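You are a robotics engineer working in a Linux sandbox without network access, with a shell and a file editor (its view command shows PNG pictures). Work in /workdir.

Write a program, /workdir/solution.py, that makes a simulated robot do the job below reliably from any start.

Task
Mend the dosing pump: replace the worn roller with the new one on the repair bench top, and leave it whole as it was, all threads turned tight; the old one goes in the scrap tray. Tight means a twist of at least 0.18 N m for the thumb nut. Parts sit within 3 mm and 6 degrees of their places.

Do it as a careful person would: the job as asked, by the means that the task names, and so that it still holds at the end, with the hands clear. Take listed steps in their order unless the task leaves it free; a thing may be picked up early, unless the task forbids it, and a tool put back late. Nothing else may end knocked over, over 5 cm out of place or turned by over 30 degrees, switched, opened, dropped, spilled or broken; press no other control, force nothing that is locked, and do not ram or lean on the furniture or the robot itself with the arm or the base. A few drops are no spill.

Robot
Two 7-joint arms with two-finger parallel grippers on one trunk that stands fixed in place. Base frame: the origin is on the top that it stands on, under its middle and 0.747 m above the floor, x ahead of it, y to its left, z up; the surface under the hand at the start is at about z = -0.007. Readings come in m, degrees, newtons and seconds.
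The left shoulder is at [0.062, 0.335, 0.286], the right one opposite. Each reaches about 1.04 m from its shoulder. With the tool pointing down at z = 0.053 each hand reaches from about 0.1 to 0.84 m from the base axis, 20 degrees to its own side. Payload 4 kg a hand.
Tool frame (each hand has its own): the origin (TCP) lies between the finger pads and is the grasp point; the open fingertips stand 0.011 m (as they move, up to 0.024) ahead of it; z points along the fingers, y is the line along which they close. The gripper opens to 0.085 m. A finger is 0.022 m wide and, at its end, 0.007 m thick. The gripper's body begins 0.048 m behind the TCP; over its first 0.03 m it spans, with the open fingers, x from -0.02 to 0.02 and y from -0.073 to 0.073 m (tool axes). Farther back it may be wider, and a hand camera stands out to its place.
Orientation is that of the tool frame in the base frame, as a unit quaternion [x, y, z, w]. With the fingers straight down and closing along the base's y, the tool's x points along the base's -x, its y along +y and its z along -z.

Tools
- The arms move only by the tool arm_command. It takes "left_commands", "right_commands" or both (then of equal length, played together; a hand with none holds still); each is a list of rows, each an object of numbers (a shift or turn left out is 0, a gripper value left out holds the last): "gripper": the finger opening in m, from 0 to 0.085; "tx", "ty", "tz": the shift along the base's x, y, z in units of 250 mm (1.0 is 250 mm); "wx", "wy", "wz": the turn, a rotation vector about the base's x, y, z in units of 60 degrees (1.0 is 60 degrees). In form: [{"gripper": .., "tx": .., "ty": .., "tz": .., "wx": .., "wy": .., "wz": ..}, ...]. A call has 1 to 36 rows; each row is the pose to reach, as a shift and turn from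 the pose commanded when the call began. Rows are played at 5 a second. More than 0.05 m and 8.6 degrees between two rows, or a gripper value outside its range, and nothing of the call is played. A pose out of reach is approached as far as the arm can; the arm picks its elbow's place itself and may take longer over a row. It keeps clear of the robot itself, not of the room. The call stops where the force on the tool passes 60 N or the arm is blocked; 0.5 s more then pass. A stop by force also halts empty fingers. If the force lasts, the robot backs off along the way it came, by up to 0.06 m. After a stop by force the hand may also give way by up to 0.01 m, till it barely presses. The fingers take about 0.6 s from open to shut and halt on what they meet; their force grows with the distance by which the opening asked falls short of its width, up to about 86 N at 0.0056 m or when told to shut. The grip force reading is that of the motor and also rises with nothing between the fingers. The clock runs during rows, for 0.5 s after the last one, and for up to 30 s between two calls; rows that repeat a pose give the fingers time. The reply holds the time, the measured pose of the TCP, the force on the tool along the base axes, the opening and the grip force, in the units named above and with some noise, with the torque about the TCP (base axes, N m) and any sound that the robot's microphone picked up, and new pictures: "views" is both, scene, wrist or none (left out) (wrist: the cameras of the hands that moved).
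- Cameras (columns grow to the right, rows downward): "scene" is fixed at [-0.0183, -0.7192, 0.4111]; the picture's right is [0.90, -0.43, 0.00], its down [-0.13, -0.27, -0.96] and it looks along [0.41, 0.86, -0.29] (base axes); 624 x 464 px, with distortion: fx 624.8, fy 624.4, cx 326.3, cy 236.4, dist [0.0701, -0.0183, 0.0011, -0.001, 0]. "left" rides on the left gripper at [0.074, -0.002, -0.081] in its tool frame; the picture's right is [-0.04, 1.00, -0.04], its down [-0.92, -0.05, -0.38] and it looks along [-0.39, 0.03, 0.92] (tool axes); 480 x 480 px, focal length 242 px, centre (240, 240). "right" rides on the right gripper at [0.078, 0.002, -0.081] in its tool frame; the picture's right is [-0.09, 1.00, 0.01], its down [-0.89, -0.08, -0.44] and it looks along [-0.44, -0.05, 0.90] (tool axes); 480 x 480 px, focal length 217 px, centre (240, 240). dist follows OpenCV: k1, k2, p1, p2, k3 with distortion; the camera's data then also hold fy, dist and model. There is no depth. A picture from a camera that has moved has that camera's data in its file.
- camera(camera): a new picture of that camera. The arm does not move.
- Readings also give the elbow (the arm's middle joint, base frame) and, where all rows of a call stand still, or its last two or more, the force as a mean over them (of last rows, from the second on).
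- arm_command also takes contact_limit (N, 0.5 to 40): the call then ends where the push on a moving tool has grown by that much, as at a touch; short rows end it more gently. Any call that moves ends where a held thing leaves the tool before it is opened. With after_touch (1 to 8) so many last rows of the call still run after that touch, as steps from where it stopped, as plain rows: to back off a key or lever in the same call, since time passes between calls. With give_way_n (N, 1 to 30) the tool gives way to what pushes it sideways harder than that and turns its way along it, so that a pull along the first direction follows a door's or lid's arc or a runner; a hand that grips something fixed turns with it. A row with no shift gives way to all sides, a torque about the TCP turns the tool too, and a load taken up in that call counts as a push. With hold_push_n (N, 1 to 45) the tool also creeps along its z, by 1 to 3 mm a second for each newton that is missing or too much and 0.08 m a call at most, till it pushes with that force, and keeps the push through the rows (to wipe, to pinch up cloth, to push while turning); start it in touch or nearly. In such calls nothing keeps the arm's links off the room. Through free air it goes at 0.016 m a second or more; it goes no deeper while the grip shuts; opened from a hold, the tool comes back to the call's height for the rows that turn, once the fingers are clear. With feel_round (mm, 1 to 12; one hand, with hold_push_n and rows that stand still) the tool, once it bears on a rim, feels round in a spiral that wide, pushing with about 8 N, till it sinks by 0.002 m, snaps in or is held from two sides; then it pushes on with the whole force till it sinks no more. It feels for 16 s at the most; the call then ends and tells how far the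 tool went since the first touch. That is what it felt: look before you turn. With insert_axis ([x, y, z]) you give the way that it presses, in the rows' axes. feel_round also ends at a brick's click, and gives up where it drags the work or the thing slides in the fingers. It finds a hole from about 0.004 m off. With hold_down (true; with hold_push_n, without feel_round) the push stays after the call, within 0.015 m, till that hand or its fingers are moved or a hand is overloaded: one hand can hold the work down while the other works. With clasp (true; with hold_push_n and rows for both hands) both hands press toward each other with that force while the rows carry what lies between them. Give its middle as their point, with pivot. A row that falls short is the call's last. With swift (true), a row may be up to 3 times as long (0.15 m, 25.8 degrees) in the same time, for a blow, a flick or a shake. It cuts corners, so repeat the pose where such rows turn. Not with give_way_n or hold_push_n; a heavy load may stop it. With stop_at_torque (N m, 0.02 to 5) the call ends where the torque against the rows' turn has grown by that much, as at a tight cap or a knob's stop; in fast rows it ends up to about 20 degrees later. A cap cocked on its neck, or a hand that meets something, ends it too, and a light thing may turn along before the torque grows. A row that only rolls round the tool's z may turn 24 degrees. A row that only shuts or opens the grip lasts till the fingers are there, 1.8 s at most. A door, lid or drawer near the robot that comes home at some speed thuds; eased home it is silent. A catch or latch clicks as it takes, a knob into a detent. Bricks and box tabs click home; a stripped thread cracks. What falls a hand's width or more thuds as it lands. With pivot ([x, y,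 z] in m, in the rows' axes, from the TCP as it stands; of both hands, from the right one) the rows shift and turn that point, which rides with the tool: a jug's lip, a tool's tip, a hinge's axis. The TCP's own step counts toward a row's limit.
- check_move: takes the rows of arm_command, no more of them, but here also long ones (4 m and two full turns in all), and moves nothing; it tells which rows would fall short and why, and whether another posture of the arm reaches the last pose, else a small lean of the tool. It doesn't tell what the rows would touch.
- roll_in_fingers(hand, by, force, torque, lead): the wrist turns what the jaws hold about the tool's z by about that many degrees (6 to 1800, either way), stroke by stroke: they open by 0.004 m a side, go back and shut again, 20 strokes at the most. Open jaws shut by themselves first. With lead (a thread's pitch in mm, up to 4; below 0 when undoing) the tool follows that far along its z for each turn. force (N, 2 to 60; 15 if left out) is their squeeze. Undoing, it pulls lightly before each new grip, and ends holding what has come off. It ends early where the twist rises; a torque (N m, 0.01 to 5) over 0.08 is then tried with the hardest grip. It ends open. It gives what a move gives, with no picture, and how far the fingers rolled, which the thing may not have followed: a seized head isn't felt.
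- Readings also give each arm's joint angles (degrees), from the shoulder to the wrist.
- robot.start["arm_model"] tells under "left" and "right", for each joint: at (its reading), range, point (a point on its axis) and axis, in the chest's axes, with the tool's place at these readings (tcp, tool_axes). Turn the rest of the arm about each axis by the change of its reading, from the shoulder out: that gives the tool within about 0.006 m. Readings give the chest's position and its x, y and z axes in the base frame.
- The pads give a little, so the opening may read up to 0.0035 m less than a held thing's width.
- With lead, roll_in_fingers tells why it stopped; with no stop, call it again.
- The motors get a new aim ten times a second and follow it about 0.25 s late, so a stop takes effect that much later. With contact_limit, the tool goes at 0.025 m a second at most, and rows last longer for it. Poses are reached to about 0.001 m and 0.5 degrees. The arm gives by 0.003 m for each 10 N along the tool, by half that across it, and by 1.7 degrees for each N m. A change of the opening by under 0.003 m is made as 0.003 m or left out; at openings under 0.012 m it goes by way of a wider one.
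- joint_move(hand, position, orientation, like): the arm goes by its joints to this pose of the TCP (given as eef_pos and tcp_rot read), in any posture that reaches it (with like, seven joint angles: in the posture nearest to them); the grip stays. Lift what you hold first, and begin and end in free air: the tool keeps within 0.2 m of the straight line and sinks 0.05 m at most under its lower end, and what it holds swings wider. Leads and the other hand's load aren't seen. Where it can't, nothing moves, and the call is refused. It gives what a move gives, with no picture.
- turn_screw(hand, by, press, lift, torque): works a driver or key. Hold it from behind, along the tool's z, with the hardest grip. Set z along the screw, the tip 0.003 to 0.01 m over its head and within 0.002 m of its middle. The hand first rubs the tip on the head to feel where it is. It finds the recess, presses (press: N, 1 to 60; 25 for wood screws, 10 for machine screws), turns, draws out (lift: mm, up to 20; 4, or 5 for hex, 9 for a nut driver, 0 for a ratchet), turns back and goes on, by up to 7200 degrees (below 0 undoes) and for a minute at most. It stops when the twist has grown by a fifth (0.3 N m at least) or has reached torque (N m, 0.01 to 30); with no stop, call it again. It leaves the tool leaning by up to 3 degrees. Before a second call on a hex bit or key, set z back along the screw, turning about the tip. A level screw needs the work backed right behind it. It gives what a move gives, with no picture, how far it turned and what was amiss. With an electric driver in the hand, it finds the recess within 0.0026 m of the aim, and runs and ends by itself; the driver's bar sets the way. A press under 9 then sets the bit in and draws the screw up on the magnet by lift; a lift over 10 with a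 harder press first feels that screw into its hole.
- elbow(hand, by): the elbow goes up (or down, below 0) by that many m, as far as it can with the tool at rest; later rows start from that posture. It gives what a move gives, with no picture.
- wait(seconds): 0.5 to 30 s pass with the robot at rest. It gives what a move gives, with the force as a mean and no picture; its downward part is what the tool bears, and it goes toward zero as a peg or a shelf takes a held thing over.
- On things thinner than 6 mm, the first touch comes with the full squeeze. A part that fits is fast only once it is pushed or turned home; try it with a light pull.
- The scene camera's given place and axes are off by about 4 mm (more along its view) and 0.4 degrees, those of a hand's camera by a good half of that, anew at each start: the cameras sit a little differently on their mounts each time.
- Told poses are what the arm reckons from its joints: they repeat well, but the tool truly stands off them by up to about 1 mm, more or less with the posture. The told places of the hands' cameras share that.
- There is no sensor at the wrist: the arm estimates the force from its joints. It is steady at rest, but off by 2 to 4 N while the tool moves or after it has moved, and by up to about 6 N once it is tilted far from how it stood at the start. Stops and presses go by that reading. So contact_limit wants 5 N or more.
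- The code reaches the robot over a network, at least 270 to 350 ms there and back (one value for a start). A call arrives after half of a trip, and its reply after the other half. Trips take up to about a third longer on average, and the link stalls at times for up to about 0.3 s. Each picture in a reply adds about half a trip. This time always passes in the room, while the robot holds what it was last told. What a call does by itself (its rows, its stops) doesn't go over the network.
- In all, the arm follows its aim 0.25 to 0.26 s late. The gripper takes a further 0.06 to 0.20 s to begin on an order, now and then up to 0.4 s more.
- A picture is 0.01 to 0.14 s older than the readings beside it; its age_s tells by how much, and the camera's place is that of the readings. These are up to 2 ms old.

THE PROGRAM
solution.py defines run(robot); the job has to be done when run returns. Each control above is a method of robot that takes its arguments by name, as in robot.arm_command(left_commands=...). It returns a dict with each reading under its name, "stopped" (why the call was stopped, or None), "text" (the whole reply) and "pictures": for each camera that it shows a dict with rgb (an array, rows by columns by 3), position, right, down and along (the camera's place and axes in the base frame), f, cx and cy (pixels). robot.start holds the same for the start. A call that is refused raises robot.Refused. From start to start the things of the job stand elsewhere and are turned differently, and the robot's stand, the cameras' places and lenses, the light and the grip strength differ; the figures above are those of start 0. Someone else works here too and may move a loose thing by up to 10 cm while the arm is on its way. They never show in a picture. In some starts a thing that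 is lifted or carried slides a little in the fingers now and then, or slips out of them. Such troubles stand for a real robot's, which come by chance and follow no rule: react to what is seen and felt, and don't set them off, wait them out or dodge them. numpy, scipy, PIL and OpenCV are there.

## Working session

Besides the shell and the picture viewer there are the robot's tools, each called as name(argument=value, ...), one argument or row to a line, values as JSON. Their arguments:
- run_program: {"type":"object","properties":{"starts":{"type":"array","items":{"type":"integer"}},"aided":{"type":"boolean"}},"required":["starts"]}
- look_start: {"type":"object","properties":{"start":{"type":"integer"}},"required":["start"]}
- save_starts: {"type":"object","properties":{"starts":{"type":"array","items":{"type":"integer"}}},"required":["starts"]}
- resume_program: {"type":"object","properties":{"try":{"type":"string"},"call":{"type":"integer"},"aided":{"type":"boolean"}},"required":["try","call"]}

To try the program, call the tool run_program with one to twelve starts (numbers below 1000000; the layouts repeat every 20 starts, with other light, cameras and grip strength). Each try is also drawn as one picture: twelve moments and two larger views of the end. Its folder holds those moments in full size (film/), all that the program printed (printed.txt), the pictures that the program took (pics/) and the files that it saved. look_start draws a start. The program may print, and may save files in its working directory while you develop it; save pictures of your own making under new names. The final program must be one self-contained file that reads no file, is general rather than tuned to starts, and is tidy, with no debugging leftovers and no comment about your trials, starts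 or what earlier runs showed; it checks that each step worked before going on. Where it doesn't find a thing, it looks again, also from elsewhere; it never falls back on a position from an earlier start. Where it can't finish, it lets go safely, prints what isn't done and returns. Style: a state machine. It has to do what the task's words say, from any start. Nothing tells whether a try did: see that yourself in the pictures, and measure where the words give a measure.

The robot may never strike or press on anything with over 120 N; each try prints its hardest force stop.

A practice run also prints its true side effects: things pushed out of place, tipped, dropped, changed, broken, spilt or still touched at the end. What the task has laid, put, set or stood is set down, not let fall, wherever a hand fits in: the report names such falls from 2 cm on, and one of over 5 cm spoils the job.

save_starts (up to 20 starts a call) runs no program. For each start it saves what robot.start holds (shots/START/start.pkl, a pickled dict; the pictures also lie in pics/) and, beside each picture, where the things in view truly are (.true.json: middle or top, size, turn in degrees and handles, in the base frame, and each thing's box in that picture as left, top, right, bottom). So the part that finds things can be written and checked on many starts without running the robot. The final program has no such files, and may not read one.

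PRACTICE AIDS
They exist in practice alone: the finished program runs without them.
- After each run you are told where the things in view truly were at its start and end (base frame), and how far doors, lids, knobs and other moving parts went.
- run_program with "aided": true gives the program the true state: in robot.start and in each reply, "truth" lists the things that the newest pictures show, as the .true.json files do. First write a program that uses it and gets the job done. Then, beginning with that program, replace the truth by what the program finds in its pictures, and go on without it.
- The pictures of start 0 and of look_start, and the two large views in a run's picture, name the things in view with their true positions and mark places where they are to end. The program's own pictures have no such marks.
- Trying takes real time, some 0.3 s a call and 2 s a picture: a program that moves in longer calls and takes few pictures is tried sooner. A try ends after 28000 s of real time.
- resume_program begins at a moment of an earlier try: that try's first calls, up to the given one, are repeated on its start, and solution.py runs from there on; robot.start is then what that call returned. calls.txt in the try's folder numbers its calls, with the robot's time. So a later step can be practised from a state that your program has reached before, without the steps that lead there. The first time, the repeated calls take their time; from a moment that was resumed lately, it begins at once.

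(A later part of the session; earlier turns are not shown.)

```bash
cd /workdir && cat src/g_job.py
```

```text
# ----------------------------------------------------------------------------------------------------------------------
# The job
# ----------------------------------------------------------------------------------------------------------------------

SWING = 84
SNUG, TIGHT = 0.12, 0.3  # N m; tight is well over what is asked, as the reading of the twist is noisy
FIRM_TURN = (16, 26)
HOLDING_FORCE = 45
BRACED_PITCH, BRACED_ELBOW = 30, 0.12
SEAT_TOLERANCE = 0.003
SAFE_TILT = 8
TRIES_PER_STEP = 12


class State(Enum):
    SURVEY = auto()
    MEASURE = auto()
    NEXT_STEP = auto()
    GRIP_ON_PUMP = auto()
    UNSCREW = auto()
    UNSNAP = auto()
    BRACE = auto()
    HOLD_DOWN = auto()
    DRAW_OFF = auto()
    SEEK = auto()
    PICK_UP = auto()
    SET_DOWN = auto()
    SCRAP = auto()
    FIT = auto()
    CHECK_SEAT = auto()
    PRESS_HOME = auto()
    SCREW_ON = auto()
    TIGHTEN = auto()
    BACK_OFF = auto()
    INSPECT = auto()
    WITHDRAW = auto()
    END = auto()


# The states in which the fingers may be round a part that the hand does not carry.
HANDS_ON = (State.GRIP_ON_PUMP, State.UNSCREW, State.UNSNAP, State.BRACE, State.HOLD_DOWN, State.DRAW_OFF,
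            State.PICK_UP, State.SCREW_ON, State.TIGHTEN)


class Job(Workplace):
    """The state machine. Each state has a method of its name, which returns the next state or raises a Setback."""

    def __init__(self, robot):
        super().__init__()
        self.robot = robot
        self.arms = [Arm(robot, "left"), Arm(robot, "right")]
        taken_off = self.nuts + [self.cover, self.cap, self.plate]
        self.steps = ([(part, Place.BENCH) for part in [self.new] + taken_off] + [(self.worn, Place.TRAY)]
                      + [(part, Place.PUMP) for part in [self.new] + taken_off[::-1]])
        self.part = self.goal = None
        self.tries = self.misses = self.inspections = 0

    def run(self):
        state = State.SURVEY
        while state is not State.END:
            try:
                state = getattr(self, state.name.lower())()
            except (Setback, self.robot.Refused) as trouble:
                print("%s: %s" % (state.name, trouble))
                state = self.recover(state)
        undone = ["the %s is not %s" % (part.kind.name, goal.value) for part, goal in self.steps]
        print("Not done: " + "; ".join(undone) if undone else "The pump is mended and the worn roller is scrapped.")

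    def recover(self, state):
        """The state to go on with after a setback in this one."""
        self.tries += 1
        if state is State.WITHDRAW:
            return State.END
        if self.carried and not self.holds():
            self.carried.pose, self.carried = (self.arm.tool * self.held).at(self.pump.pos[2]), None
        if state in HANDS_ON and not self.carried:
            return State.BACK_OFF
        if self.tries > TRIES_PER_STEP:
            return State.WITHDRAW
        if state in (State.SURVEY, State.MEASURE):
            return State.SURVEY
        return State.SET_DOWN if self.carried else State.NEXT_STEP

    # Gripping

    @property
    def width(self):
        return self.part.kind.width * self.pump.scale

    def holds(self):
        return abs(self.arm.opening - self.width) < 0.003

    def squeeze(self, hardest=False):
        self.arm.grip(0.0 if hardest or self.part.kind is CAP else self.width - 0.006)
        if not self.holds():
            raise Setback("the fingers did not get the %s" % self.part.kind.name)

    def let_go(self):
        self.carried = None
        self.arm.grip(min(max(self.arm.opening + 0.004, self.width + 0.012), WIDE_OPEN))
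        self.arm.move(line(self.arm.aim, self.arm.aim.raised(0.025), 0.01))

    def straddle(self, tool):
        """Bring the open fingers down round the part."""
        self.travel(tool.raised(0.025), self.width + 0.014)
        if self.arm.feel(tool.pos[2], limit=8) and self.arm.tool.pos[2] > tool.pos[2] + 0.004:
            raise Setback("the fingers met something beside the %s" % self.part.kind.name)

    def feel_top(self, top):
        """Touch a top that is expected within 0.008 of this point with the shut fingers, and return its height."""
        tool = tool_at(top + 0.004 * UP, (0, 0, fingertip(0)), self.arm.outward(top))
        self.travel(tool.raised(0.012), 0.0)
        over = self.arm.touch(tool.pos[2], beyond=0.016)
        self.arm.move(line(self.arm.aim, tool.raised(0.02)))
        if over is None:
            raise Setback("nothing was felt where a top was seen")
        return top[2] + 0.004 + over

    def pump_heading(self, point, yaw):
        """The heading for a grip on the pump. Only along the rotor's rim is there room beside a roller."""
        outward = self.arm.outward(point)
        if self.part.kind in (ROLLER, WORN):
            return outward + wrap(bearing(point - self.pump.pos) - outward, 180)
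        if yaw is None:
            return outward
        return yaw if abs(wrap(yaw - outward)) < 110 else outward + wrap(yaw - outward, 120)

    def grip_pose(self, slack=0.0, twist=0.0, pitch=0.0):
        """The tool's pose for holding the part on the pump, so far over its seat."""
        point = self.pump(self.part.seat + (self.part.kind.hold + slack) * UP)
        return tool_at(point, (0, 0, fingertip(self.width)), self.pump_heading(point, None) + twist, pitch)

    def turn_nut(self, slack, strokes):
        """Spin the nut up its thread with a light grip, or down it for strokes below 0. Returns its new slack."""
        way = np.sign(strokes)
        twists = way * np.linspace(-SWING, SWING, 8)
        poses, openings = [], []
        for _ in range(abs(strokes)):
            after = np.clip(slack + way * THREAD_LEAD * 2 * SWING / 360, min(slack, 0), max(slack, THREAD_LENGTH))
            turning = after if way > 0 else after - 0.0008
            poses += [self.grip_pose(slack, twists[0])] + [self.grip_pose(turning, twist) for twist in twists[1:]]
            poses += poses[-1:] * 2 + [self.grip_pose(after, twist) for twist in (*twists[-2::-1], twists[0])]
            openings += [self.width - 0.003] * 9 + [self.width + 0.008] * 9
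            slack = after
        if not self.arm.play(poses, openings):
            raise Setback("turning the thumb nut was stopped: " + self.arm.stopped)
        return slack

    def carry_on(self, pose):
        """Note that the part, at this pose, is in the hand."""
        self.carried, self.held = self.part, self.arm.aim.inverse() * pose
        self.part.place, self.part.pose = Place.ASTRAY, pose

    def delivery(self):
        """The state that takes the part in the hand toward its goal."""
        if not self.holds():
            raise Setback("the %s slipped out of the fingers" % self.part.kind.name)
        if self.arm is not self.lead:
            return State.SET_DOWN
        if self.goal is Place.TRAY:
            return State.SCRAP
        return State.FIT if self.goal is Place.PUMP and self.held.tilt > 178 else State.SET_DOWN

    # States

    def survey(self):
        """Look over the bench from both sides, find the pump, and choose the arm that has more room to work in."""
        self.room, self.overview = None, []
        for arm in self.arms:
            arm.move(line(arm.aim, arm.aim.at(max(arm.aim.pos[2], SURVEY_HEIGHT))))
        ahead = WORK_AREA[0] - 0.03 + 0.1 * np.sin(2 * self.tries)
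        for arm in sorted(self.arms, key=lambda arm: arm.side * arm.tool.pos[1]):
            arm.adopt(Pose((ahead, 0.3 * arm.side, SURVEY_HEIGHT), tool_rot(90 * arm.side)))
        for arm in self.arms:
            poses = line(arm.aim, Pose((ahead, 0.25 * arm.side, SURVEY_HEIGHT), tool_rot(90 * arm.side, -10)))
            arm.move(poses, [WIDE_OPEN] * len(poses))
            self.overview.append(arm.view())
        foot = spot_pump(self.overview, WORK_AREA, 0.4, 0.01)
        room = Room(self.overview, foot)

        def merit(arm):
            own_side = span(room.cells, (0.8 * foot[0], (foot[1] + 2 * arm.shoulder[1]) / 3)) < 0.2
            return (room.bare[own_side] > 0).mean() - 1.5 * abs(span(foot, arm.shoulder) - 0.33)

        self.helper, self.arm = sorted(self.arms, key=merit)
        self.helper.move(line(self.helper.aim, self.helper.parked))
        self.lead, self.pump = self.arm, Pose(foot)
        return State.MEASURE

    def measure(self):
        """Measure the pump by sight and touch, find the scrap tray, and map the bench."""
        arm = self.arm
        far = [self.look_at_pump(FAR, twist * arm.side, 10) for twist in (115, 40, -40, -115)]
        self.spot_pump(far, 0.1)
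        self.measure_pump(far)
        self.overview += far
        self.see_tray(spot_trays(self.overview, at_height(WORK_AREA, self.pump.pos[2]), 0.6))
        self.room = Room([view for view in self.overview if view.mount is arm.mount], self.pump.pos, self.tray)
        near = [self.look_at_pump(NEAR, twist * arm.side, pitch)
                for twist, pitch in ((-85, 0), (-30, 20), (85, 0), (0, 0))]
        self.measure_pump(far + near)
        self.measure_pump(far + near, self.feel_top(self.pump(PUMP_HEIGHT * UP)))
        touched = self.pump
        self.see_pump()
        if span(touched.pos, self.pump.pos) > 0.005:
            raise Setback("the pump was moved while it was measured")
        self.tries = 0
        return State.NEXT_STEP

    def next_step(self):
        if self.steps and self.steps[0][0].place is self.steps[0][1]:
            self.steps.pop(0)
            self.tries = 0
        if not self.steps:
            return State.INSPECT
        if self.tries > TRIES_PER_STEP:
            return State.WITHDRAW
        self.part, self.goal = self.steps[0]
        if self.part.place is not Place.ASTRAY:
            self.work_with(self.lead if self.part.mounted else self.arm_for(self.part.pose.pos))
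        if self.arm is self.lead and self.tries and not self.part.mounted:
            self.see_pump()
        if self.arm is self.lead and self.goal is Place.TRAY:
            self.see_tray()
        return State.GRIP_ON_PUMP if self.part.mounted else State.SEEK

    def grip_on_pump(self):
        part = self.part
        view = self.see_pump()
        if part is self.worn:
            tops = np.array(PINS)[:, None] + ring(0.007, 12) + 0.09 * UP
            wear = np.median(mean_seen([view], WORN.shade, self.pump(tops)), axis=1)
            if wear.max() - np.median(wear) < 12:
                raise Setback("no roller looks worn")
            for roller, index in zip(self.sound + [self.worn], np.argsort(wear)):
                roller.seat = at_height(PINS[index], roller.seat[2])
            self.new.seat = self.worn.seat
        if part.kind is NUT:
            self.straddle(self.grip_pose(part.slack, -SWING))
            return State.UNSCREW
        self.straddle(self.grip_pose(part.slack))
        self.arm.heard = ""
        self.squeeze()
        return State.UNSNAP if part is self.cap else State.DRAW_OFF

    def unscrew(self):
        """Ease the nut loose, then spin it until it follows a light pull."""
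        arm, nut = self.arm, self.part
        self.squeeze(hardest=True)
        nut.place = Place.LOOSE
        arm.wrench(60)
        for strokes in (16, 2, 2, 2, 4):
            arm.grip(self.width + 0.008)
            arm.move(line(arm.aim, self.grip_pose(nut.slack, -SWING)))
            nut.slack = self.turn_nut(nut.slack, strokes)
            self.squeeze()
            height = arm.tool.pos[2]
            arm.play([arm.aim.raised(0.004)])
            if arm.tool.pos[2] > height + 0.0025:
                nut.slack += 0.004 / self.pump.scale
                return State.DRAW_OFF
            arm.play([arm.aim.raised(-0.004)])
        raise Setback("the thumb nut does not come off")

    def unsnap(self):
        """Try first whether the pump's weight is enough to pull the cap against."""
        return State.DRAW_OFF if not self.tries and self.pull(20, 0.002) else State.BRACE

    def brace(self):
        """Grip the cap anew with the hand leaning back and the elbow low, as the arm pulls far harder that way."""
        self.let_go()
        self.see_pump()
        self.straddle(self.grip_pose(self.cap.slack + 0.0015, pitch=BRACED_PITCH))
        self.arm.raise_elbow(-BRACED_ELBOW)
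        self.squeeze()
        return State.HOLD_DOWN

    def hold_down(self):
        """Pull the cap while the other hand presses the pump down on both sides of the rotor."""
        helper, opening = self.helper, min(WALL_SPAN * self.pump.scale, WIDE_OPEN)
        helper.grip(opening)
        way = self.ways_to_wall(opening)[self.tries % 5]
        try:
            helper.move(way)
            if helper.touch(way[-1].pos[2] - 0.012, beyond=0.008) is None:
                raise Setback("the other hand does not meet the pump")
            helper.bear_down(HOLDING_FORCE)
            if not self.pull(50, 0.004):
                raise Setback("the shaft cap does not come off")
        finally:
            nearest = np.argmin([np.linalg.norm(pose.pos - helper.aim.pos) for pose in way])
            helper.play(line(helper.aim, way[nearest], 0.006) + way[:nearest][::-1])
        self.arm.raise_elbow(BRACED_ELBOW)
        return State.DRAW_OFF

    def pull(self, force, rise):
        """Pull on the cap with up to this force, until the hand rises so far. Tells whether the pump stayed behind."""
        arm, start, height, unloaded = self.arm, self.arm.aim, self.arm.tool.pos[2], self.arm.push
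        for _ in range(force // 3):
            arm.play(line(arm.aim, arm.aim.raised(0.003), 0.002))
            risen, load = arm.tool.pos[2] > height + rise, unloaded - arm.push
            if risen or load > force:
                break
        if not self.holds():
            raise Setback("the fingers slipped off the shaft cap")
        if "pop" in arm.heard or (risen and load < force / 8):
            self.cap.slack += (arm.aim.pos[2] - start.pos[2]) / self.pump.scale
            return True
        arm.play(line(arm.aim, start, 0.002))
        return False

    def draw_off(self):
        """Draw the gripped part straight up off its pin, unless it catches."""
        arm, part = self.arm, self.part
        start = arm.aim
        self.carry_on(part.seated(self.pump))
        clear = start.pos[2] + part.kind.entry * self.pump.scale + 0.01
        caught = arm.feel(start.pos[2] + 0.008, 0.002, 15) or arm.feel(clear, 0.003, 15)
        if self.holds() and (caught or arm.push < -12):
            arm.play(line(arm.aim, start, 0.003))
            part.place = Place.LOOSE if part.kind is NUT else Place.PUMP
            part.slack = min(part.slack, part.kind.proud)
            self.carried = None
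            raise Setback("the %s does not come off" % part.kind.name)
        part.slack = 0.0
        return self.delivery()

    def seek(self):
        """Make sure where a part is that is off the pump."""
        part, pump = self.part, self.pump
        if part.place is Place.BENCH and self.stands(part):
            return State.PICK_UP
        part.place = Place.ASTRAY
        self.find(part)
        foot, upright = pump.inverse()(part.pose.pos), part.pose.tilt < 10
        if upright and part.seat is not None and span(foot, part.seat) < 0.003 and foot[2] < part.seat[2] + 0.003:
            part.place = Place.LOOSE
        elif part.pose.tilt < 1 and foot[2] < 0.002 and span(foot, (0, 0)) > 0.09 + part.kind.radius:
            part.place = Place.BENCH
        return State.NEXT_STEP if part.place in (Place.LOOSE, self.goal) else State.PICK_UP

    def pick_up(self):
        """Take the part from where it was seen, in a grip that can stand it up. After a miss the grip is varied."""
        arm, part, kind, pose = self.arm, self.part, self.part.kind, self.part.pose
        tools, costs = [], []
        for way in [pose] + [flipped(kind, pose)] * (kind is ROLLER):
            for tool in self.grips(way):
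                tools.append((tool, way))
                tilt = 0 if kind is WORN else self.righting(tool.inverse() * way)[1]
                costs.append(tilt / 8 + 2 * (tilt > SAFE_TILT))
        costs += self.awkwardness([tool for tool, _ in tools], self.width + 0.014, part)
        tool, pose = tools[np.argmin(costs + self.misses * np.random.default_rng(self.misses).random(len(tools)))]
        self.misses += 1
        self.straddle(tool)
        self.squeeze()
        self.misses = 0
        self.carry_on(pose)
        arm.move(line(arm.aim, arm.aim.raised(0.02), 0.008))
        return self.delivery()

    def grips(self, pose):
        """The tool's poses for gripping the part at this pose, with the fingertips just clear of the ground."""
        kind = self.part.kind
        point = pose((kind.hold + kind.height) / 2 * UP)
        tip = fingertip(self.width)
        anchor = (0, 0, tip - pose.scale * (kind.height - kind.hold) / 2)
        if 10 < pose.tilt < 170:
            twists = wrap(bearing(pose.axis) - self.arm.outward(point) + np.array([0, 180]))
            tools = self.stances(point, anchor, twists, range(PITCH_RANGE[0], PITCH_RANGE[1] + 1, 5))
        else:
            tools = self.stances(point, anchor, pitches=(*PITCH_RANGE, -20, -10, 0, 10, 20, 30, 40))
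        corners = [(x, 0, tip) for x in (-0.011, 0.011)]
        return [tool.raised(max(lowest(kind, pose) + 0.0015 - tool(corners)[:, 2].min(), 0)) for tool in tools]

    @staticmethod
    def righting(held):
        """The tool's pitch that brings a part held like this nearest to upright, and the tilt that is left."""
        wanted = np.degrees(np.arctan2(held.axis[0], -held.axis[2]))
        pitch = min((np.clip(wanted, *PITCH_RANGE), *PITCH_RANGE), key=lambda pitch: abs(wrap(wanted - pitch)))
        return pitch, abs(wrap(wanted - pitch))

    def lowering(self, place, pitches):
        """The tool's poses in which the part in the hand just rests on the ground at this place."""
        kind = self.part.kind
        tools = self.stances(place, self.held(kind.middle), range(-90, 91, 15), pitches)
        return [tool.raised(place[2] - lowest(kind, tool * self.held)) for tool in tools]

    def lay(self, tools, costs=0.0):
        """Set the part down by touch, with the tool in the best of these poses, and let go of it."""
        tool = tools[np.argmin(self.awkwardness(tools, self.width + 0.012) + costs)]
        self.travel(tool.raised(0.015))
        self.delivery()
        over = self.arm.touch(tool.pos[2], beyond=0.012)
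        if over is None or over > 0.008:
            self.room.avoid(tool.pos)
            raise Setback("the %s found no ground where it was to be set down" % self.part.kind.name)
        self.part.pose = tool * self.held
        self.let_go()

    def set_down(self):
        """Stand the part on a free spot. If one turn of the wrist can't right it, lay it ready for a second one."""
        part = self.part
        pitch, tilt = self.righting(self.held)
        spots = self.free_spots(part, 1 if abs(pitch) < 5 else 20)
        if tilt > SAFE_TILT:
            again = [tool for spot in spots for tool in self.lowering(spot, [sum(PITCH_RANGE) - pitch])]
            pitch -= np.sign(pitch) * max(part.kind.lying_tilt - tilt, 0)
            self.lay([tool for spot in spots for tool in self.lowering(spot, [pitch])],
                     self.awkwardness(again, self.width + 0.014))
            raise Setback("the %s takes another grip to be stood up" % part.kind.name)
        self.lay([tool for spot in spots for tool in self.lowering(spot, [pitch])])
        if not self.stands(part):
            raise Setback("the %s does not stand where it was set down" % part.kind.name)
        part.place = Place.BENCH
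        self.tries += 1
        return State.NEXT_STEP

    def scrap(self):
        self.lay(self.lowering(self.tray + TRAY_FLOOR * UP, range(-20, 56, 5)))
        view = self.see_tray()
        found = self.candidates(self.worn, [view], self.tray, 0.1)
        if not found or span(found[0], self.tray) > 0.055:
            raise Setback("the worn roller is not seen in the scrap tray")
        self.worn.place = Place.TRAY
        return State.NEXT_STEP

    def fit(self):
        """Lower the part onto its pin, feeling for the way in, and let go only when it is down on its seat."""
        arm, part, kind = self.arm, self.part, self.part.kind
        part.slack = kind.proud
        seat = part.seated(self.pump)
        yaw = arm.aim.yaw + seat.yaw - (arm.aim * self.held).yaw if kind.lobes else None
        home = tool_at(seat.pos, self.held.pos, self.pump_heading(seat.pos, yaw))
        above = home.raised(kind.entry * seat.scale + 0.006)
        self.travel(above)
        self.delivery()
        arm.heard = ""
        if arm.feel(above.pos[2]) or not self.work_in(home) or not self.holds():
            arm.feel(above.pos[2] + 0.01, limit=30)
            raise Setback("the %s does not go onto its seat" % kind.name)
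        part.place, part.pose = Place.LOOSE, seat
        self.let_go()
        return State.CHECK_SEAT

    def work_in(self, home):
        """Lower the part, and wherever it catches try the next remedy. Tells whether it came to rest at its seat."""
        arm = self.arm

        def wiggle():
            pressed = arm.aim.raised(-0.0015)
            arm.play([Pose(pressed.pos + offset, pressed.rot) for offset in (*ring(0.0006, 5), *ring(0.0011, 8), 0)])

        def twist():
            pressed, most = arm.aim.raised(-0.0015), 0.2 / span(self.part.kind.lobes[0].a, (0, 0))
            arm.play([pressed.turned(most * np.sin(phase)) for phase in np.linspace(0, 2 * np.pi, 36)],
                     stop_at_torque=0.25)

        def feel_round():
            arm.play([arm.aim] * 5, hold_push_n=10, feel_round=3)

        for remedy in [wiggle, feel_round] + [twist] * bool(self.part.kind.lobes) + [None]:
            touched = arm.feel(home.pos[2] - 0.007, 0.0015)
            if arm.tool.pos[2] < home.pos[2] + SEAT_TOLERANCE or not remedy or not self.holds():
                return touched and arm.tool.pos[2] < home.pos[2] + SEAT_TOLERANCE
            remedy()

    def check_seat(self):
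        """The part may have slid in the fingers, so see and feel whether it really is down."""
        part, view = self.part, self.see_pump()
        seat = part.seated(self.pump)
        pose, support = fit_part([view], part.kind, seat)
        if part is not self.cover and (support < 0.45 or span(pose.pos, seat.pos) > SEAT_TOLERANCE):
            part.place = Place.ASTRAY
            raise Setback("the %s is not seen on its seat" % part.kind.name)
        top = seat(part.kind.top)
        part.slack += (self.feel_top(top) - top[2]) / seat.scale
        if part.slack > part.kind.proud + SEAT_TOLERANCE:
            raise Setback("the %s stands too high" % part.kind.name)
        if part.kind.proud:
            return State.SCREW_ON if part.kind is NUT else State.PRESS_HOME
        part.place, part.slack = Place.PUMP, 0.0
        return State.NEXT_STEP

    def press_home(self):
        """Press on the cap with the shut fingers, harder and harder through the give of the arm, until it snaps."""
        def snapped():
            return arm.heard.rfind("snap") > arm.heard.rfind("pop")

        arm, start = self.arm, self.arm.aim
        arm.feel(start.pos[2] - 0.03, 0.004)
        floor = arm.tool.pos[2] - 0.004
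        while not snapped() and arm.push < 48 and arm.tool.pos[2] > floor:
            if not arm.play(line(arm.aim, arm.aim.raised(-min(0.005, (54 - arm.push) / 3300)), 0.002)):
                break
        arm.play(line(arm.aim, start, 0.006))
        if not snapped():
            raise Setback("the shaft cap does not snap on")
        self.cap.place, self.cap.slack = Place.PUMP, 0.0
        self.see_pump()
        return State.NEXT_STEP

    def screw_on(self):
        """Spin the nut down until a good turn is left."""
        nut = self.part
        self.straddle(self.grip_pose(nut.slack, SWING))
        turns = nut.slack / THREAD_LEAD - 1.3
        nut.slack = self.turn_nut(nut.slack, -max(round(turns * 180 / SWING), 0))
        return State.TIGHTEN

    def tighten(self):
        """Roll the nut in the fingers until it is snug, then turn it on until it proves tight.

        It does so when the twist grows enough, when it takes the pressed pump along, or when the hardest grip slips on
        it for the third time.
        """
        arm, nut, firm_turns = self.arm, self.part, 0
        for _ in range(7):
            arm.move(line(arm.aim, self.grip_pose(nut.slack, SWING)))
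            arm.roll(by=720, lead=1000 * THREAD_LEAD, torque=SNUG)
            nut.slack = 0.0
            if "twist" in arm.stopped:
                yaw, firm_turns = self.pump.yaw, firm_turns + 1
                resisted = self.turn_firmly()
                self.see_pump()
                if resisted or wrap(yaw - self.pump.yaw) > 3 or firm_turns == 3:
                    nut.place = Place.PUMP
                    return State.NEXT_STEP
                self.straddle(self.grip_pose(twist=SWING))
        raise Setback("the thumb nut does not come tight")

    def turn_firmly(self):
        """Turn the snug nut on with the hardest grip, and let go. Tells whether the twist grew enough."""
        arm, start = self.arm, self.grip_pose()
        least, most = FIRM_TURN
        arm.move(line(arm.aim, start))
        self.squeeze(hardest=True)
        resisted = "torque" in arm.wrench(-most, stop_at_torque=TIGHT)
        lacking = least - wrap(start.yaw - arm.aim.yaw)
        if lacking > 0:
            arm.wrench(-lacking)
        self.let_go()
        return resisted

    def back_off(self):
        self.let_go()
        return State.NEXT_STEP

    def inspect(self):
        """Check from all round that every nut is down on the cover."""
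        views = [self.look_at_pump(NEAR, twist, pitch) for twist, pitch in ((-85, 20), (0, 20), (85, 20))]
        self.measure_pump(views, self.pump(PUMP_HEIGHT * UP)[2])
        for nut in self.nuts:
            if nut.slack > SEAT_TOLERANCE:
                nut.place = Place.LOOSE
                self.steps.append((nut, Place.PUMP))
        self.inspections += 1
        return State.NEXT_STEP if self.steps and self.inspections < 3 else State.WITHDRAW

    def withdraw(self):
        """Set down what the hand still holds, and take it clear of the work."""
        if self.carried:
            self.lay(self.lowering(self.free_spots(self.part, 1)[0], [tool_pitch(self.arm.aim)]))
        if self.room:
            self.travel(self.rest_pose(), WIDE_OPEN)
        return State.END


def run(robot):
    Job(robot).run()
```

```bash
cd /workdir && cat src/f_bench.py
```

```text
# ----------------------------------------------------------------------------------------------------------------------
# The workplace: where things are, and how the working arm gets about between them and looks at them
# ----------------------------------------------------------------------------------------------------------------------

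SURVEY_HEIGHT = 0.38
NEAR, FAR = 0.115, 0.27


class Place(Enum):
    PUMP = "on the pump"
    LOOSE = "loose on its pin"
    BENCH = "upright on the bench"
    TRAY = "in the scrap tray"
    ASTRAY = "astray"


class Part:
    """A part, with its seat in the pump's frame. Its pose is where it was last known to be while off the pump."""

    def __init__(self, kind, seat, place=Place.PUMP):
        self.kind, self.seat, self.place = kind, seat, place
        self.pose = None
        self.slack = 0.0

    @property
    def mounted(self):
        return self.place in (Place.PUMP, Place.LOOSE)

    def seated(self, pump):
        return pump * Pose(self.seat + self.slack * UP)

    def seen_at(self, pose):
        """Note this pose. Of the three turns that look alike with lobes, the nearest to the last one counts."""
        if self.kind.lobes:
            change = pose.yaw - self.pose.yaw
            pose = Pose(pose.pos, pose.rot * turn(wrap(change, 120) - change), pose.scale)
        self.pose = pose


class Workplace:
    def __init__(self):
        self.lead = self.arm = self.helper = self.room = self.pump = self.tray = None
        self.nuts = [Part(NUT, stud + 0.079 * UP) for stud in STUDS]
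        self.cover, self.cap, self.plate = Part(COVER, 0.074 * UP), Part(CAP, 0.108 * UP), Part(PLATE, 0.091 * UP)
        self.worn, self.new = Part(WORN, PINS[0] + 0.065 * UP), Part(ROLLER, None, Place.ASTRAY)
        self.sound = [Part(ROLLER, pin + 0.065 * UP) for pin in PINS[1:]]
        self.parts = self.nuts + [self.cover, self.cap, self.plate, self.worn, self.new] + self.sound
        self.carried = self.held = None
        self.overview, self.unreached = [], []

    # Getting about

    def standing(self, but=None):
        """The parts that are not in the hand, as far as their poses are known."""
        return [(part, part.seated(self.pump) if part.mounted else part.pose) for part in self.parts
                if part not in (but, self.carried) and (part.mounted or part.pose is not None)]

    def clearance(self, points, pump_solids, but=None):
        """The distance from each point to the nearest thing that stands on the bench."""
        things = [(self.pump, pump_solids), (Pose((0, 0, 0)), TRUNK), (Pose(self.tray), [TRAY_BULK])]
        things += [(pose, part.kind.solids) for part, pose in self.standing(but)]
        return np.minimum(self.room.air_radius(points), distance_to(things, points))

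    def awkwardness(self, tools, opening, but=None):
        """What speaks against each of these poses: reach, lack of room, lean, twist, and failures to get near it."""
        spheres = hand_spheres(opening)
        hands = np.array([tool(spheres[:, :3]) for tool in tools])
        gaps = self.clearance(hands, PUMP_BODY, but) - spheres[:, 3]
        failures = sum(span(hands, goal(spheres[:, :3])).max(axis=1) < 0.07 for goal in self.unreached)
        twist = np.abs([wrap(tool.yaw - self.arm.outward(tool.pos)) for tool in tools])
        lean = np.abs([tool_pitch(tool) for tool in tools])
        reach = np.array([self.arm.overreach(tool) for tool in tools])
        cramp = (np.maximum(0.002 + 0.3 * spheres[:, 3] - gaps, 0) / (0.2 * spheres[:, 3])).sum(axis=1)
        return ((reach / 0.004) ** 2 + (reach / 0.012) ** 6 + cramp + (lean > 1) + lean / 30 + 3 * failures
                + twist / 300 + np.maximum(twist - 85, 0) / 40 + np.maximum(twist - 135, 0))

    def stances(self, point, anchor, twists=range(-120, 121, 15), pitches=(-30, -20, -10, 0, 10, 20, 30, 40)):
        outward = self.arm.outward(point)
        return [tool_at(point, anchor, outward + twist, pitch) for twist in twists for pitch in pitches]

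    def rest_pose(self):
        outward = self.arm.outward(self.pump.pos)
        return Pose(at_height(self.arm.shoulder + 0.42 * unit(outward), SURVEY_HEIGHT), tool_rot(outward))

    def arm_for(self, place):
        """The leading arm, unless only the other one gets at this place well."""
        return min((self.arm, self.helper), key=lambda arm: arm.strain(place) + 0.04 * (arm is not self.lead))

    def work_with(self, arm):
        """Let this arm do the work from now on, with the other out of its way."""
        if arm is not self.arm:
            self.travel(self.arm.parked)
            self.arm, self.helper = arm, self.arm

    def travel(self, goal, opening=None):
        """Go to this pose. An arm that winds itself up on the way is set straight up in the air and goes again."""
        arm = self.arm
        self.unreached.append(goal)
        try:
            arm.move(*self.route(goal, opening))
        except Setback:
            if arm.stopped != OUT_OF_REACH and "robot's body" not in arm.stopped:
                raise
        if arm.stopped or arm.wound_up():
            arm.play(line(arm.aim, arm.eased(arm.aim.at(SURVEY_HEIGHT))))
            arm.adopt(self.rest_pose())
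            arm.move(*self.route(goal, opening))
        self.unreached.pop()

    def swing(self, start, goal):
        """Poses on an arc round the shoulder, without heights. A steep lean is made and undone with no twist."""
        arm = self.arm
        ends = [(wrap(tool.yaw - arm.outward(tool.pos)), tool_pitch(tool)) for tool in (start, goal)]
        leaving, arriving = ([end] + [(0, end[1]), (0, 0)] * (end[1] > 25) for end in ends)
        knots = np.array(leaving + arriving[::-1])
        turned = np.r_[0, np.cumsum(np.linalg.norm(np.diff(knots, axis=0), axis=1) + 1e-6)]
        count = int(max(span(start.pos, goal.pos) / 0.03, turned[-1] / 7.5)) + 2
        twists, pitches = (np.interp(np.linspace(0, turned[-1], count), turned, angles) for angles in knots.T)
        reaches = np.linspace(span(start.pos, arm.shoulder), span(goal.pos, arm.shoulder), count)
        outwards = np.linspace(arm.outward(start.pos), arm.outward(goal.pos), count)
        return [Pose(arm.shoulder + reach * unit(outward), tool_rot(outward + twist, pitch))
                for reach, outward, twist, pitch in zip(reaches, outwards, twists, pitches)]

    def route(self, goal, opening):
        """Poses and openings on the way to this pose, no higher than need be. Where it is cramped they end over it."""
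        start = self.arm.aim
        way = self.swing(start, goal)
        least = self.least_heights(way, max(self.arm.opening, opening or 0))
        last = max(goal.pos[2], least[-1])
        least = ndimage.maximum_filter1d(least, 3)
        heights = np.minimum(np.maximum.accumulate(np.r_[start.pos[2], least])[1:],
                             np.maximum.accumulate(np.r_[last, least[::-1]])[:0:-1])
        index = np.arange(len(way))
        heights = np.max([heights - 0.03 * np.abs(index - k) for k in index], axis=1)
        corners = [start] + [self.arm.eased(pose.at(height)) for pose, height in zip(way, heights)] + [goal.at(last)]
        poses = [pose for a, b in zip(corners, corners[1:]) for pose in line(a, b)]
        return poses, [None] * (len(poses) - 2) + [opening] * 2

    def least_heights(self, tools, opening):
        """For each of these poses, the height of the TCP from which on the hand and its load are clear of things."""
        if self.room is None:
            return np.full(len(tools), Room.TALLEST + 0.01)
        spheres = hand_spheres(opening)
        if self.carried:
            corners = self.held(self.carried.kind.corners[::7])
            spheres = np.vstack([spheres, np.c_[corners, np.full(len(corners), 0.003)]])
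        levels = self.pump.pos[2] + np.arange(0.04, SURVEY_HEIGHT, 0.008)
        points = np.array([tool.at(0)(spheres[:, :3]) for tool in tools])[:, None] + levels[:, None, None] * UP
        gaps = np.minimum(self.clearance(points, PUMP_BULK), points[..., 2] - self.pump.pos[2] - 0.01) - spheres[:, 3]
        wrists = np.array([tool.at(0)(WRIST) for tool in tools])[:, None] + levels[:, None] * UP
        folded = np.linalg.norm(wrists - self.arm.shoulder, axis=-1) < 0.255
        return np.where((gaps.min(axis=-1) < 0.01) | folded, levels + 0.008, levels[0]).max(axis=1)

    def ways_to_wall(self, opening):
        """The helper's ways to poses with its fingertips just over the wall round the rotor, the best first."""
        other = copy(self)
        other.arm = helper = self.helper
        working, helping = hand_spheres(self.arm.opening), hand_spheres(opening)
        ways, costs = [], []
        for side, pitch in product(WALL_SIDES, (-30, -40)):
            spot = self.pump(0.016 * unit(side) + WALL_HEIGHT * UP)
            tool = tool_at(spot, (0.011, 0, fingertip(opening)), self.pump.yaw + side, pitch)
            apart = np.linalg.norm(tool(helping[:, None, :3]) - self.arm.tool(working[:, :3]), axis=-1)
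            gap = (apart - helping[:, 3:] - working[:, 3]).min()
            way, _ = other.route(Pose(tool((0, 0, -0.12)), tool.rot), opening)
            ways.append([helper.aim] + way + line(way[-1], tool.raised(0.012), 0.02))
            costs.append(other.awkwardness([tool.raised(0.004)], opening)[0] + 300 * max(0.03 - gap, 0)
                         + (max(map(helper.overreach, way)) / 0.004) ** 2)
        return [ways[index] for index in np.argsort(costs)]

    def free_spots(self, part, count):
        """Places on the bare bench where this part can wait, the best first."""
        cells = at_height((0, 0), self.pump.pos[2]) + self.room.cells.reshape(-1, 3) * (1, 1, 0)
        radius, reach = part.kind.radius * self.pump.scale, span(cells, self.lead.shoulder)
        lacks = [radius + 0.045 - self.room.bare_radius(cells), 0.13 - self.room.air_radius(cells + 0.12 * UP),
                 0.17 + radius - span(cells, self.pump.pos), 0.11 + radius - span(cells, self.tray),
                 0.22 - span(cells, (0, 0)), 0.37 - reach, reach - 0.62,
                 np.abs(span(cells, self.arm.shoulder) - 0.5) - 0.13]
        lacks += [0.04 + radius + other.kind.radius - span(cells, pose.pos) for other, pose in self.standing(part)]
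        cost = span(cells, self.pump.pos) + 0.3 * np.abs(reach - 0.5) + 20 * np.maximum(lacks, 0).sum(axis=0)
        spots = []
        for _ in range(count):
            spots.append(cells[np.argmin(cost)])
            cost[span(cells, spots[-1]) < 0.035] = np.inf
        return spots

    # Looking

    def look(self, point, distance=NEAR, twist=0, pitch=0):
        """Take a picture of this point, with the wrist twisted and the tool pitched about as asked."""
        twists, pitches = range(twist - 90, twist + 91, 15), range(-20, 51, 10)
        tools = self.stances(point, (0.045, 0, distance), twists, pitches)
        astray = [abs(t - twist) / 30 + abs(p - pitch) / 4 for t in twists for p in pitches]
        awkward = (self.awkwardness(tools, WIDE_OPEN) if self.room
                   else np.array([600 * self.arm.overreach(tool) for tool in tools]))
        self.travel(tools[np.argmin(awkward + astray)], WIDE_OPEN)
        return self.arm.view()

    def look_at_pump(self, distance=NEAR, twist=0, pitch=0):
        return self.look(self.pump(0.075 * UP), distance, twist, pitch)

    def pump_outlines(self, pump, slacks):
        """The pump as its pose is told by: the nuts that are on it, the ends of the tube and the deck."""
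        nuts = [(pump * Pose(nut.seat + slack * UP), NUT.solids, NUT.shade if nut.place is Place.PUMP else None)
                for nut, slack in zip(self.nuts, slacks) if nut.mounted]
        cover = [(self.cover.seated(pump), COVER.solids, None)] * self.cover.mounted
        return nuts + cover + [(pump, FITTINGS, None), (pump, TUBE_ENDS, "warm shade"), (pump, DECK, "green shade")]

    def measure_pump(self, views, top=None):
        """Fit the pump's pose and scale, how far its nuts stand off their seats, and the camera's mount."""
        def unpack(values):
            return Pose(values[:3] - values[4] * PUMP_HEIGHT * UP, turn(values[3]), values[4]), values[5:8]

        guess = np.r_[self.pump(PUMP_HEIGHT * UP), self.pump.yaw, self.pump.scale, [nut.slack for nut in self.nuts],
                      self.arm.mount]
        spread = [0.01, 0.01, 0.01, 5, 0.05] + [0.001] * 3 + [0.002, 0.002, 0.005] + [0.004] * 3
        if top is not None:
            guess[2], spread[2] = top, 0.0001
        values, support = fit_outlines(views, lambda trial: (self.pump_outlines(*unpack(trial)), trial[8:]),
                                       guess, spread, (8, 6, 4, 2, 2))
        if min(support[-2:]) < 0.7:
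            raise Setback("the pump's outline is not where it was expected")
        self.pump, slacks = unpack(values)
        self.arm.mount[:] = values[8:]
        for nut, slack in zip(self.nuts, slacks):
            nut.slack = slack

    def spot_pump(self, views, radius):
        bench = self.pump.pos[2]
        foot = spot_pump(views, spot_pump(views, self.pump.pos, radius, 0.01), 0.02, 0.002)
        rough = Pose(at_height(foot, bench), None, self.pump.scale)
        self.pump = rough.turned(spot_pump_yaw(views, rough))

    def see_pump(self):
        """Find the pump anew, as it may have shifted, and return the picture."""
        def place(values):
            return Pose(at_height(values, self.pump.pos[2]), turn(values[2]), self.pump.scale)

        slacks = [nut.slack for nut in self.nuts]
        for twist in (0, 45, -45):
            view = self.look_at_pump(twist=twist)
            values, support = fit_outlines([view], lambda trial: (self.pump_outlines(place(trial), slacks), None),
                                           (*self.pump.pos[:2], self.pump.yaw), (0.01, 0.01, 5), (12, 8, 4, 2, 2))
            if min(support[-2:]) > 0.7:
                self.pump = place(values)
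                return view
            self.spot_pump([self.look_at_pump(FAR, side) for side in (-60, 60)], 0.2)
        raise Setback("the pump is not to be seen")

    def see_tray(self, places=None):
        """Find the tray anew, round where it was last or round one of these places, and return the picture."""
        for place in [self.tray] if places is None else places:
            place, views = at_height(place, self.pump.pos[2]), []
            for distance, twist in ((0.17, 0), (FAR, -60), (FAR, 60)):
                views.append(self.look(place, distance, twist))
                found = spot_trays(views, place, 0.2)
                if found:
                    self.tray = found[0]
                    return views[-1]
        raise Setback("the scrap tray is not to be seen")

    def unclaimed(self, part, middles):
        """Whether the other parts leave room for the middle of this one at each of these places."""
        return distance_to([(pose, other.kind.solids) for other, pose in self.standing(part)], middles) > 0.005

    def candidates(self, part, views, centre, radius):
        """Where the views show something like the middle of this part, the likeliest first."""
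        kind, pump = part.kind, self.pump
        bench = grid(at_height(centre, pump.pos[2]), radius, 0.004).reshape(-1, 3)
        on_pump = span(bench, pump.pos) < DECK[0].radius * pump.scale
        middles = np.vstack([bench[~on_pump] + z * UP for z in np.arange(0.01, kind.middle[2] + 0.006, 0.012)]
                            + [bench[on_pump] + z * pump.scale * UP for z in np.arange(0.072, 0.13, 0.01)])
        score = blob_score(views, kind, pump.scale, middles) * self.unclaimed(part, middles)
        in_the_open = self.room.by_bench(middles) & (span(middles, pump.pos) > PUMP_RADIUS)
        merit = score * np.where(in_the_open, 1.0, 0.7) / (1 + span(middles, centre))
        found = []
        while len(found) < 40 and score.max() > 0.2:
            found.append(np.argmax(score))
            score *= span(middles, middles[found[-1]]) > 0.02
        return [middles[index] for index in sorted(found, key=lambda index: -merit[index])]

    def make_out(self, part, views, middle):
        """The pose of a part that lies any way up with its middle near this point, or None if there is none."""
        kind, pump = part.kind, self.pump
        on_pump = middle[2] > pump.pos[2] + 0.05
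        leaning = min(span(middle, pump.pos) - PUMP_RADIUS, span(middle, self.tray) - 0.075) < kind.radius
        if kind.lobes:
            ways = [(yaw, 0) for yaw in range(0, 120, 15)]
        else:
            ways = [(0, 0)] + [(yaw, kind.lying_tilt) for yaw in range(0, 360, 30)] + [(0, 180)] * (kind is NUT)
        guesses = [centred(kind, pump.scale, middle, Rot.from_euler("ZY", way, degrees=True)) for way in ways]
        screens = [] if on_pump else [(pump, DECK + TUBE_ENDS, None)]
        fits = []
        for guess in guesses:
            if not on_pump:
                pose, support = fit_part(views, kind, guess.raised(pump.pos[2] - lowest(kind, guess)), screens)
                fits.append((pose, support + 0.05 + 0.03 * (pose.tilt < 1)))
            if leaning:
                fits.append(fit_part(views, kind, guess, screens, 0.008, 15.0))
        pose, support = max(fits, key=lambda fit: fit[1] * self.unclaimed(part, fit[0](kind.middle)))
        return pose if support > 0.72 else None

    def examine(self, part, place):
        """Look closely from three sides for a part at about this place. Tells whether it is there."""
        views = [self.look(place, NEAR, twist, pitch) for twist, pitch in ((-70, 20), (0, 0), (70, 20))]
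        for middle in self.candidates(part, views, place, 0.04)[:3]:
            pose = self.make_out(part, views, middle)
            if pose is not None:
                if part is self.cap and pose.tilt > 45:
                    end_on = wrap(bearing(pose.axis) - self.arm.outward(middle), 180)
                    views.append(self.look(middle, NEAR, round(end_on), 50))
                part.seen_at(cap_way_up(views, pose) if part is self.cap else pose)
                return True
        return False

    def stands(self, part):
        """Look whether the part stands upright on the bench where it is thought to."""
        guess = Pose(at_height(part.pose.pos, self.pump.pos[2]), turn(part.pose.yaw), self.pump.scale)
        views = [self.look(guess.pos + 0.02 * UP)]
        if part.kind.lobes:
            guess = Pose(guess.pos, turn(lobe_yaw(views, part.kind, fit_part(views, part.kind, guess)[0])), guess.scale)
        pose, support = fit_part(views, part.kind, guess)
        if part is self.cap:
            pose = cap_way_up(views, pose)
        if support < 0.6 or span(pose.pos, guess.pos) > 0.004 or pose.tilt > 90:
            return False
        part.seen_at(pose)
        return True

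    def find(self, part):
        """Find a part that is astray: first round where it was last, then all over the bench."""
        last = self.pump.pos if part.pose is None else at_height(part.pose.pos, self.pump.pos[2])
        views, tried = self.overview if part.pose is None else [], []
        round_pump = [self.pump.pos + 0.25 * unit(self.arm.outward(self.pump.pos) + angle) for angle in (90, 0, -90)]
        for point in [None] * bool(views) + [last, self.pump.pos] + round_pump:
            if point is not None:
                self.work_with(self.arm_for(point))
                views = [self.look(point + 0.05 * UP, FAR, twist, 10) for twist in (80, 0, -80)]
            fresh = [place for place in self.candidates(part, views, last, 0.55)
                     if self.arm_for(place).strain(place) < 0.1 and all(span(place, other) > 0.015 for other in tried)]
            for place in fresh[:3]:
                tried.append(place)
                self.work_with(self.arm_for(place))
                if self.examine(part, place):
                    return
        raise Setback("the %s is not to be seen" % part.kind.name)
```

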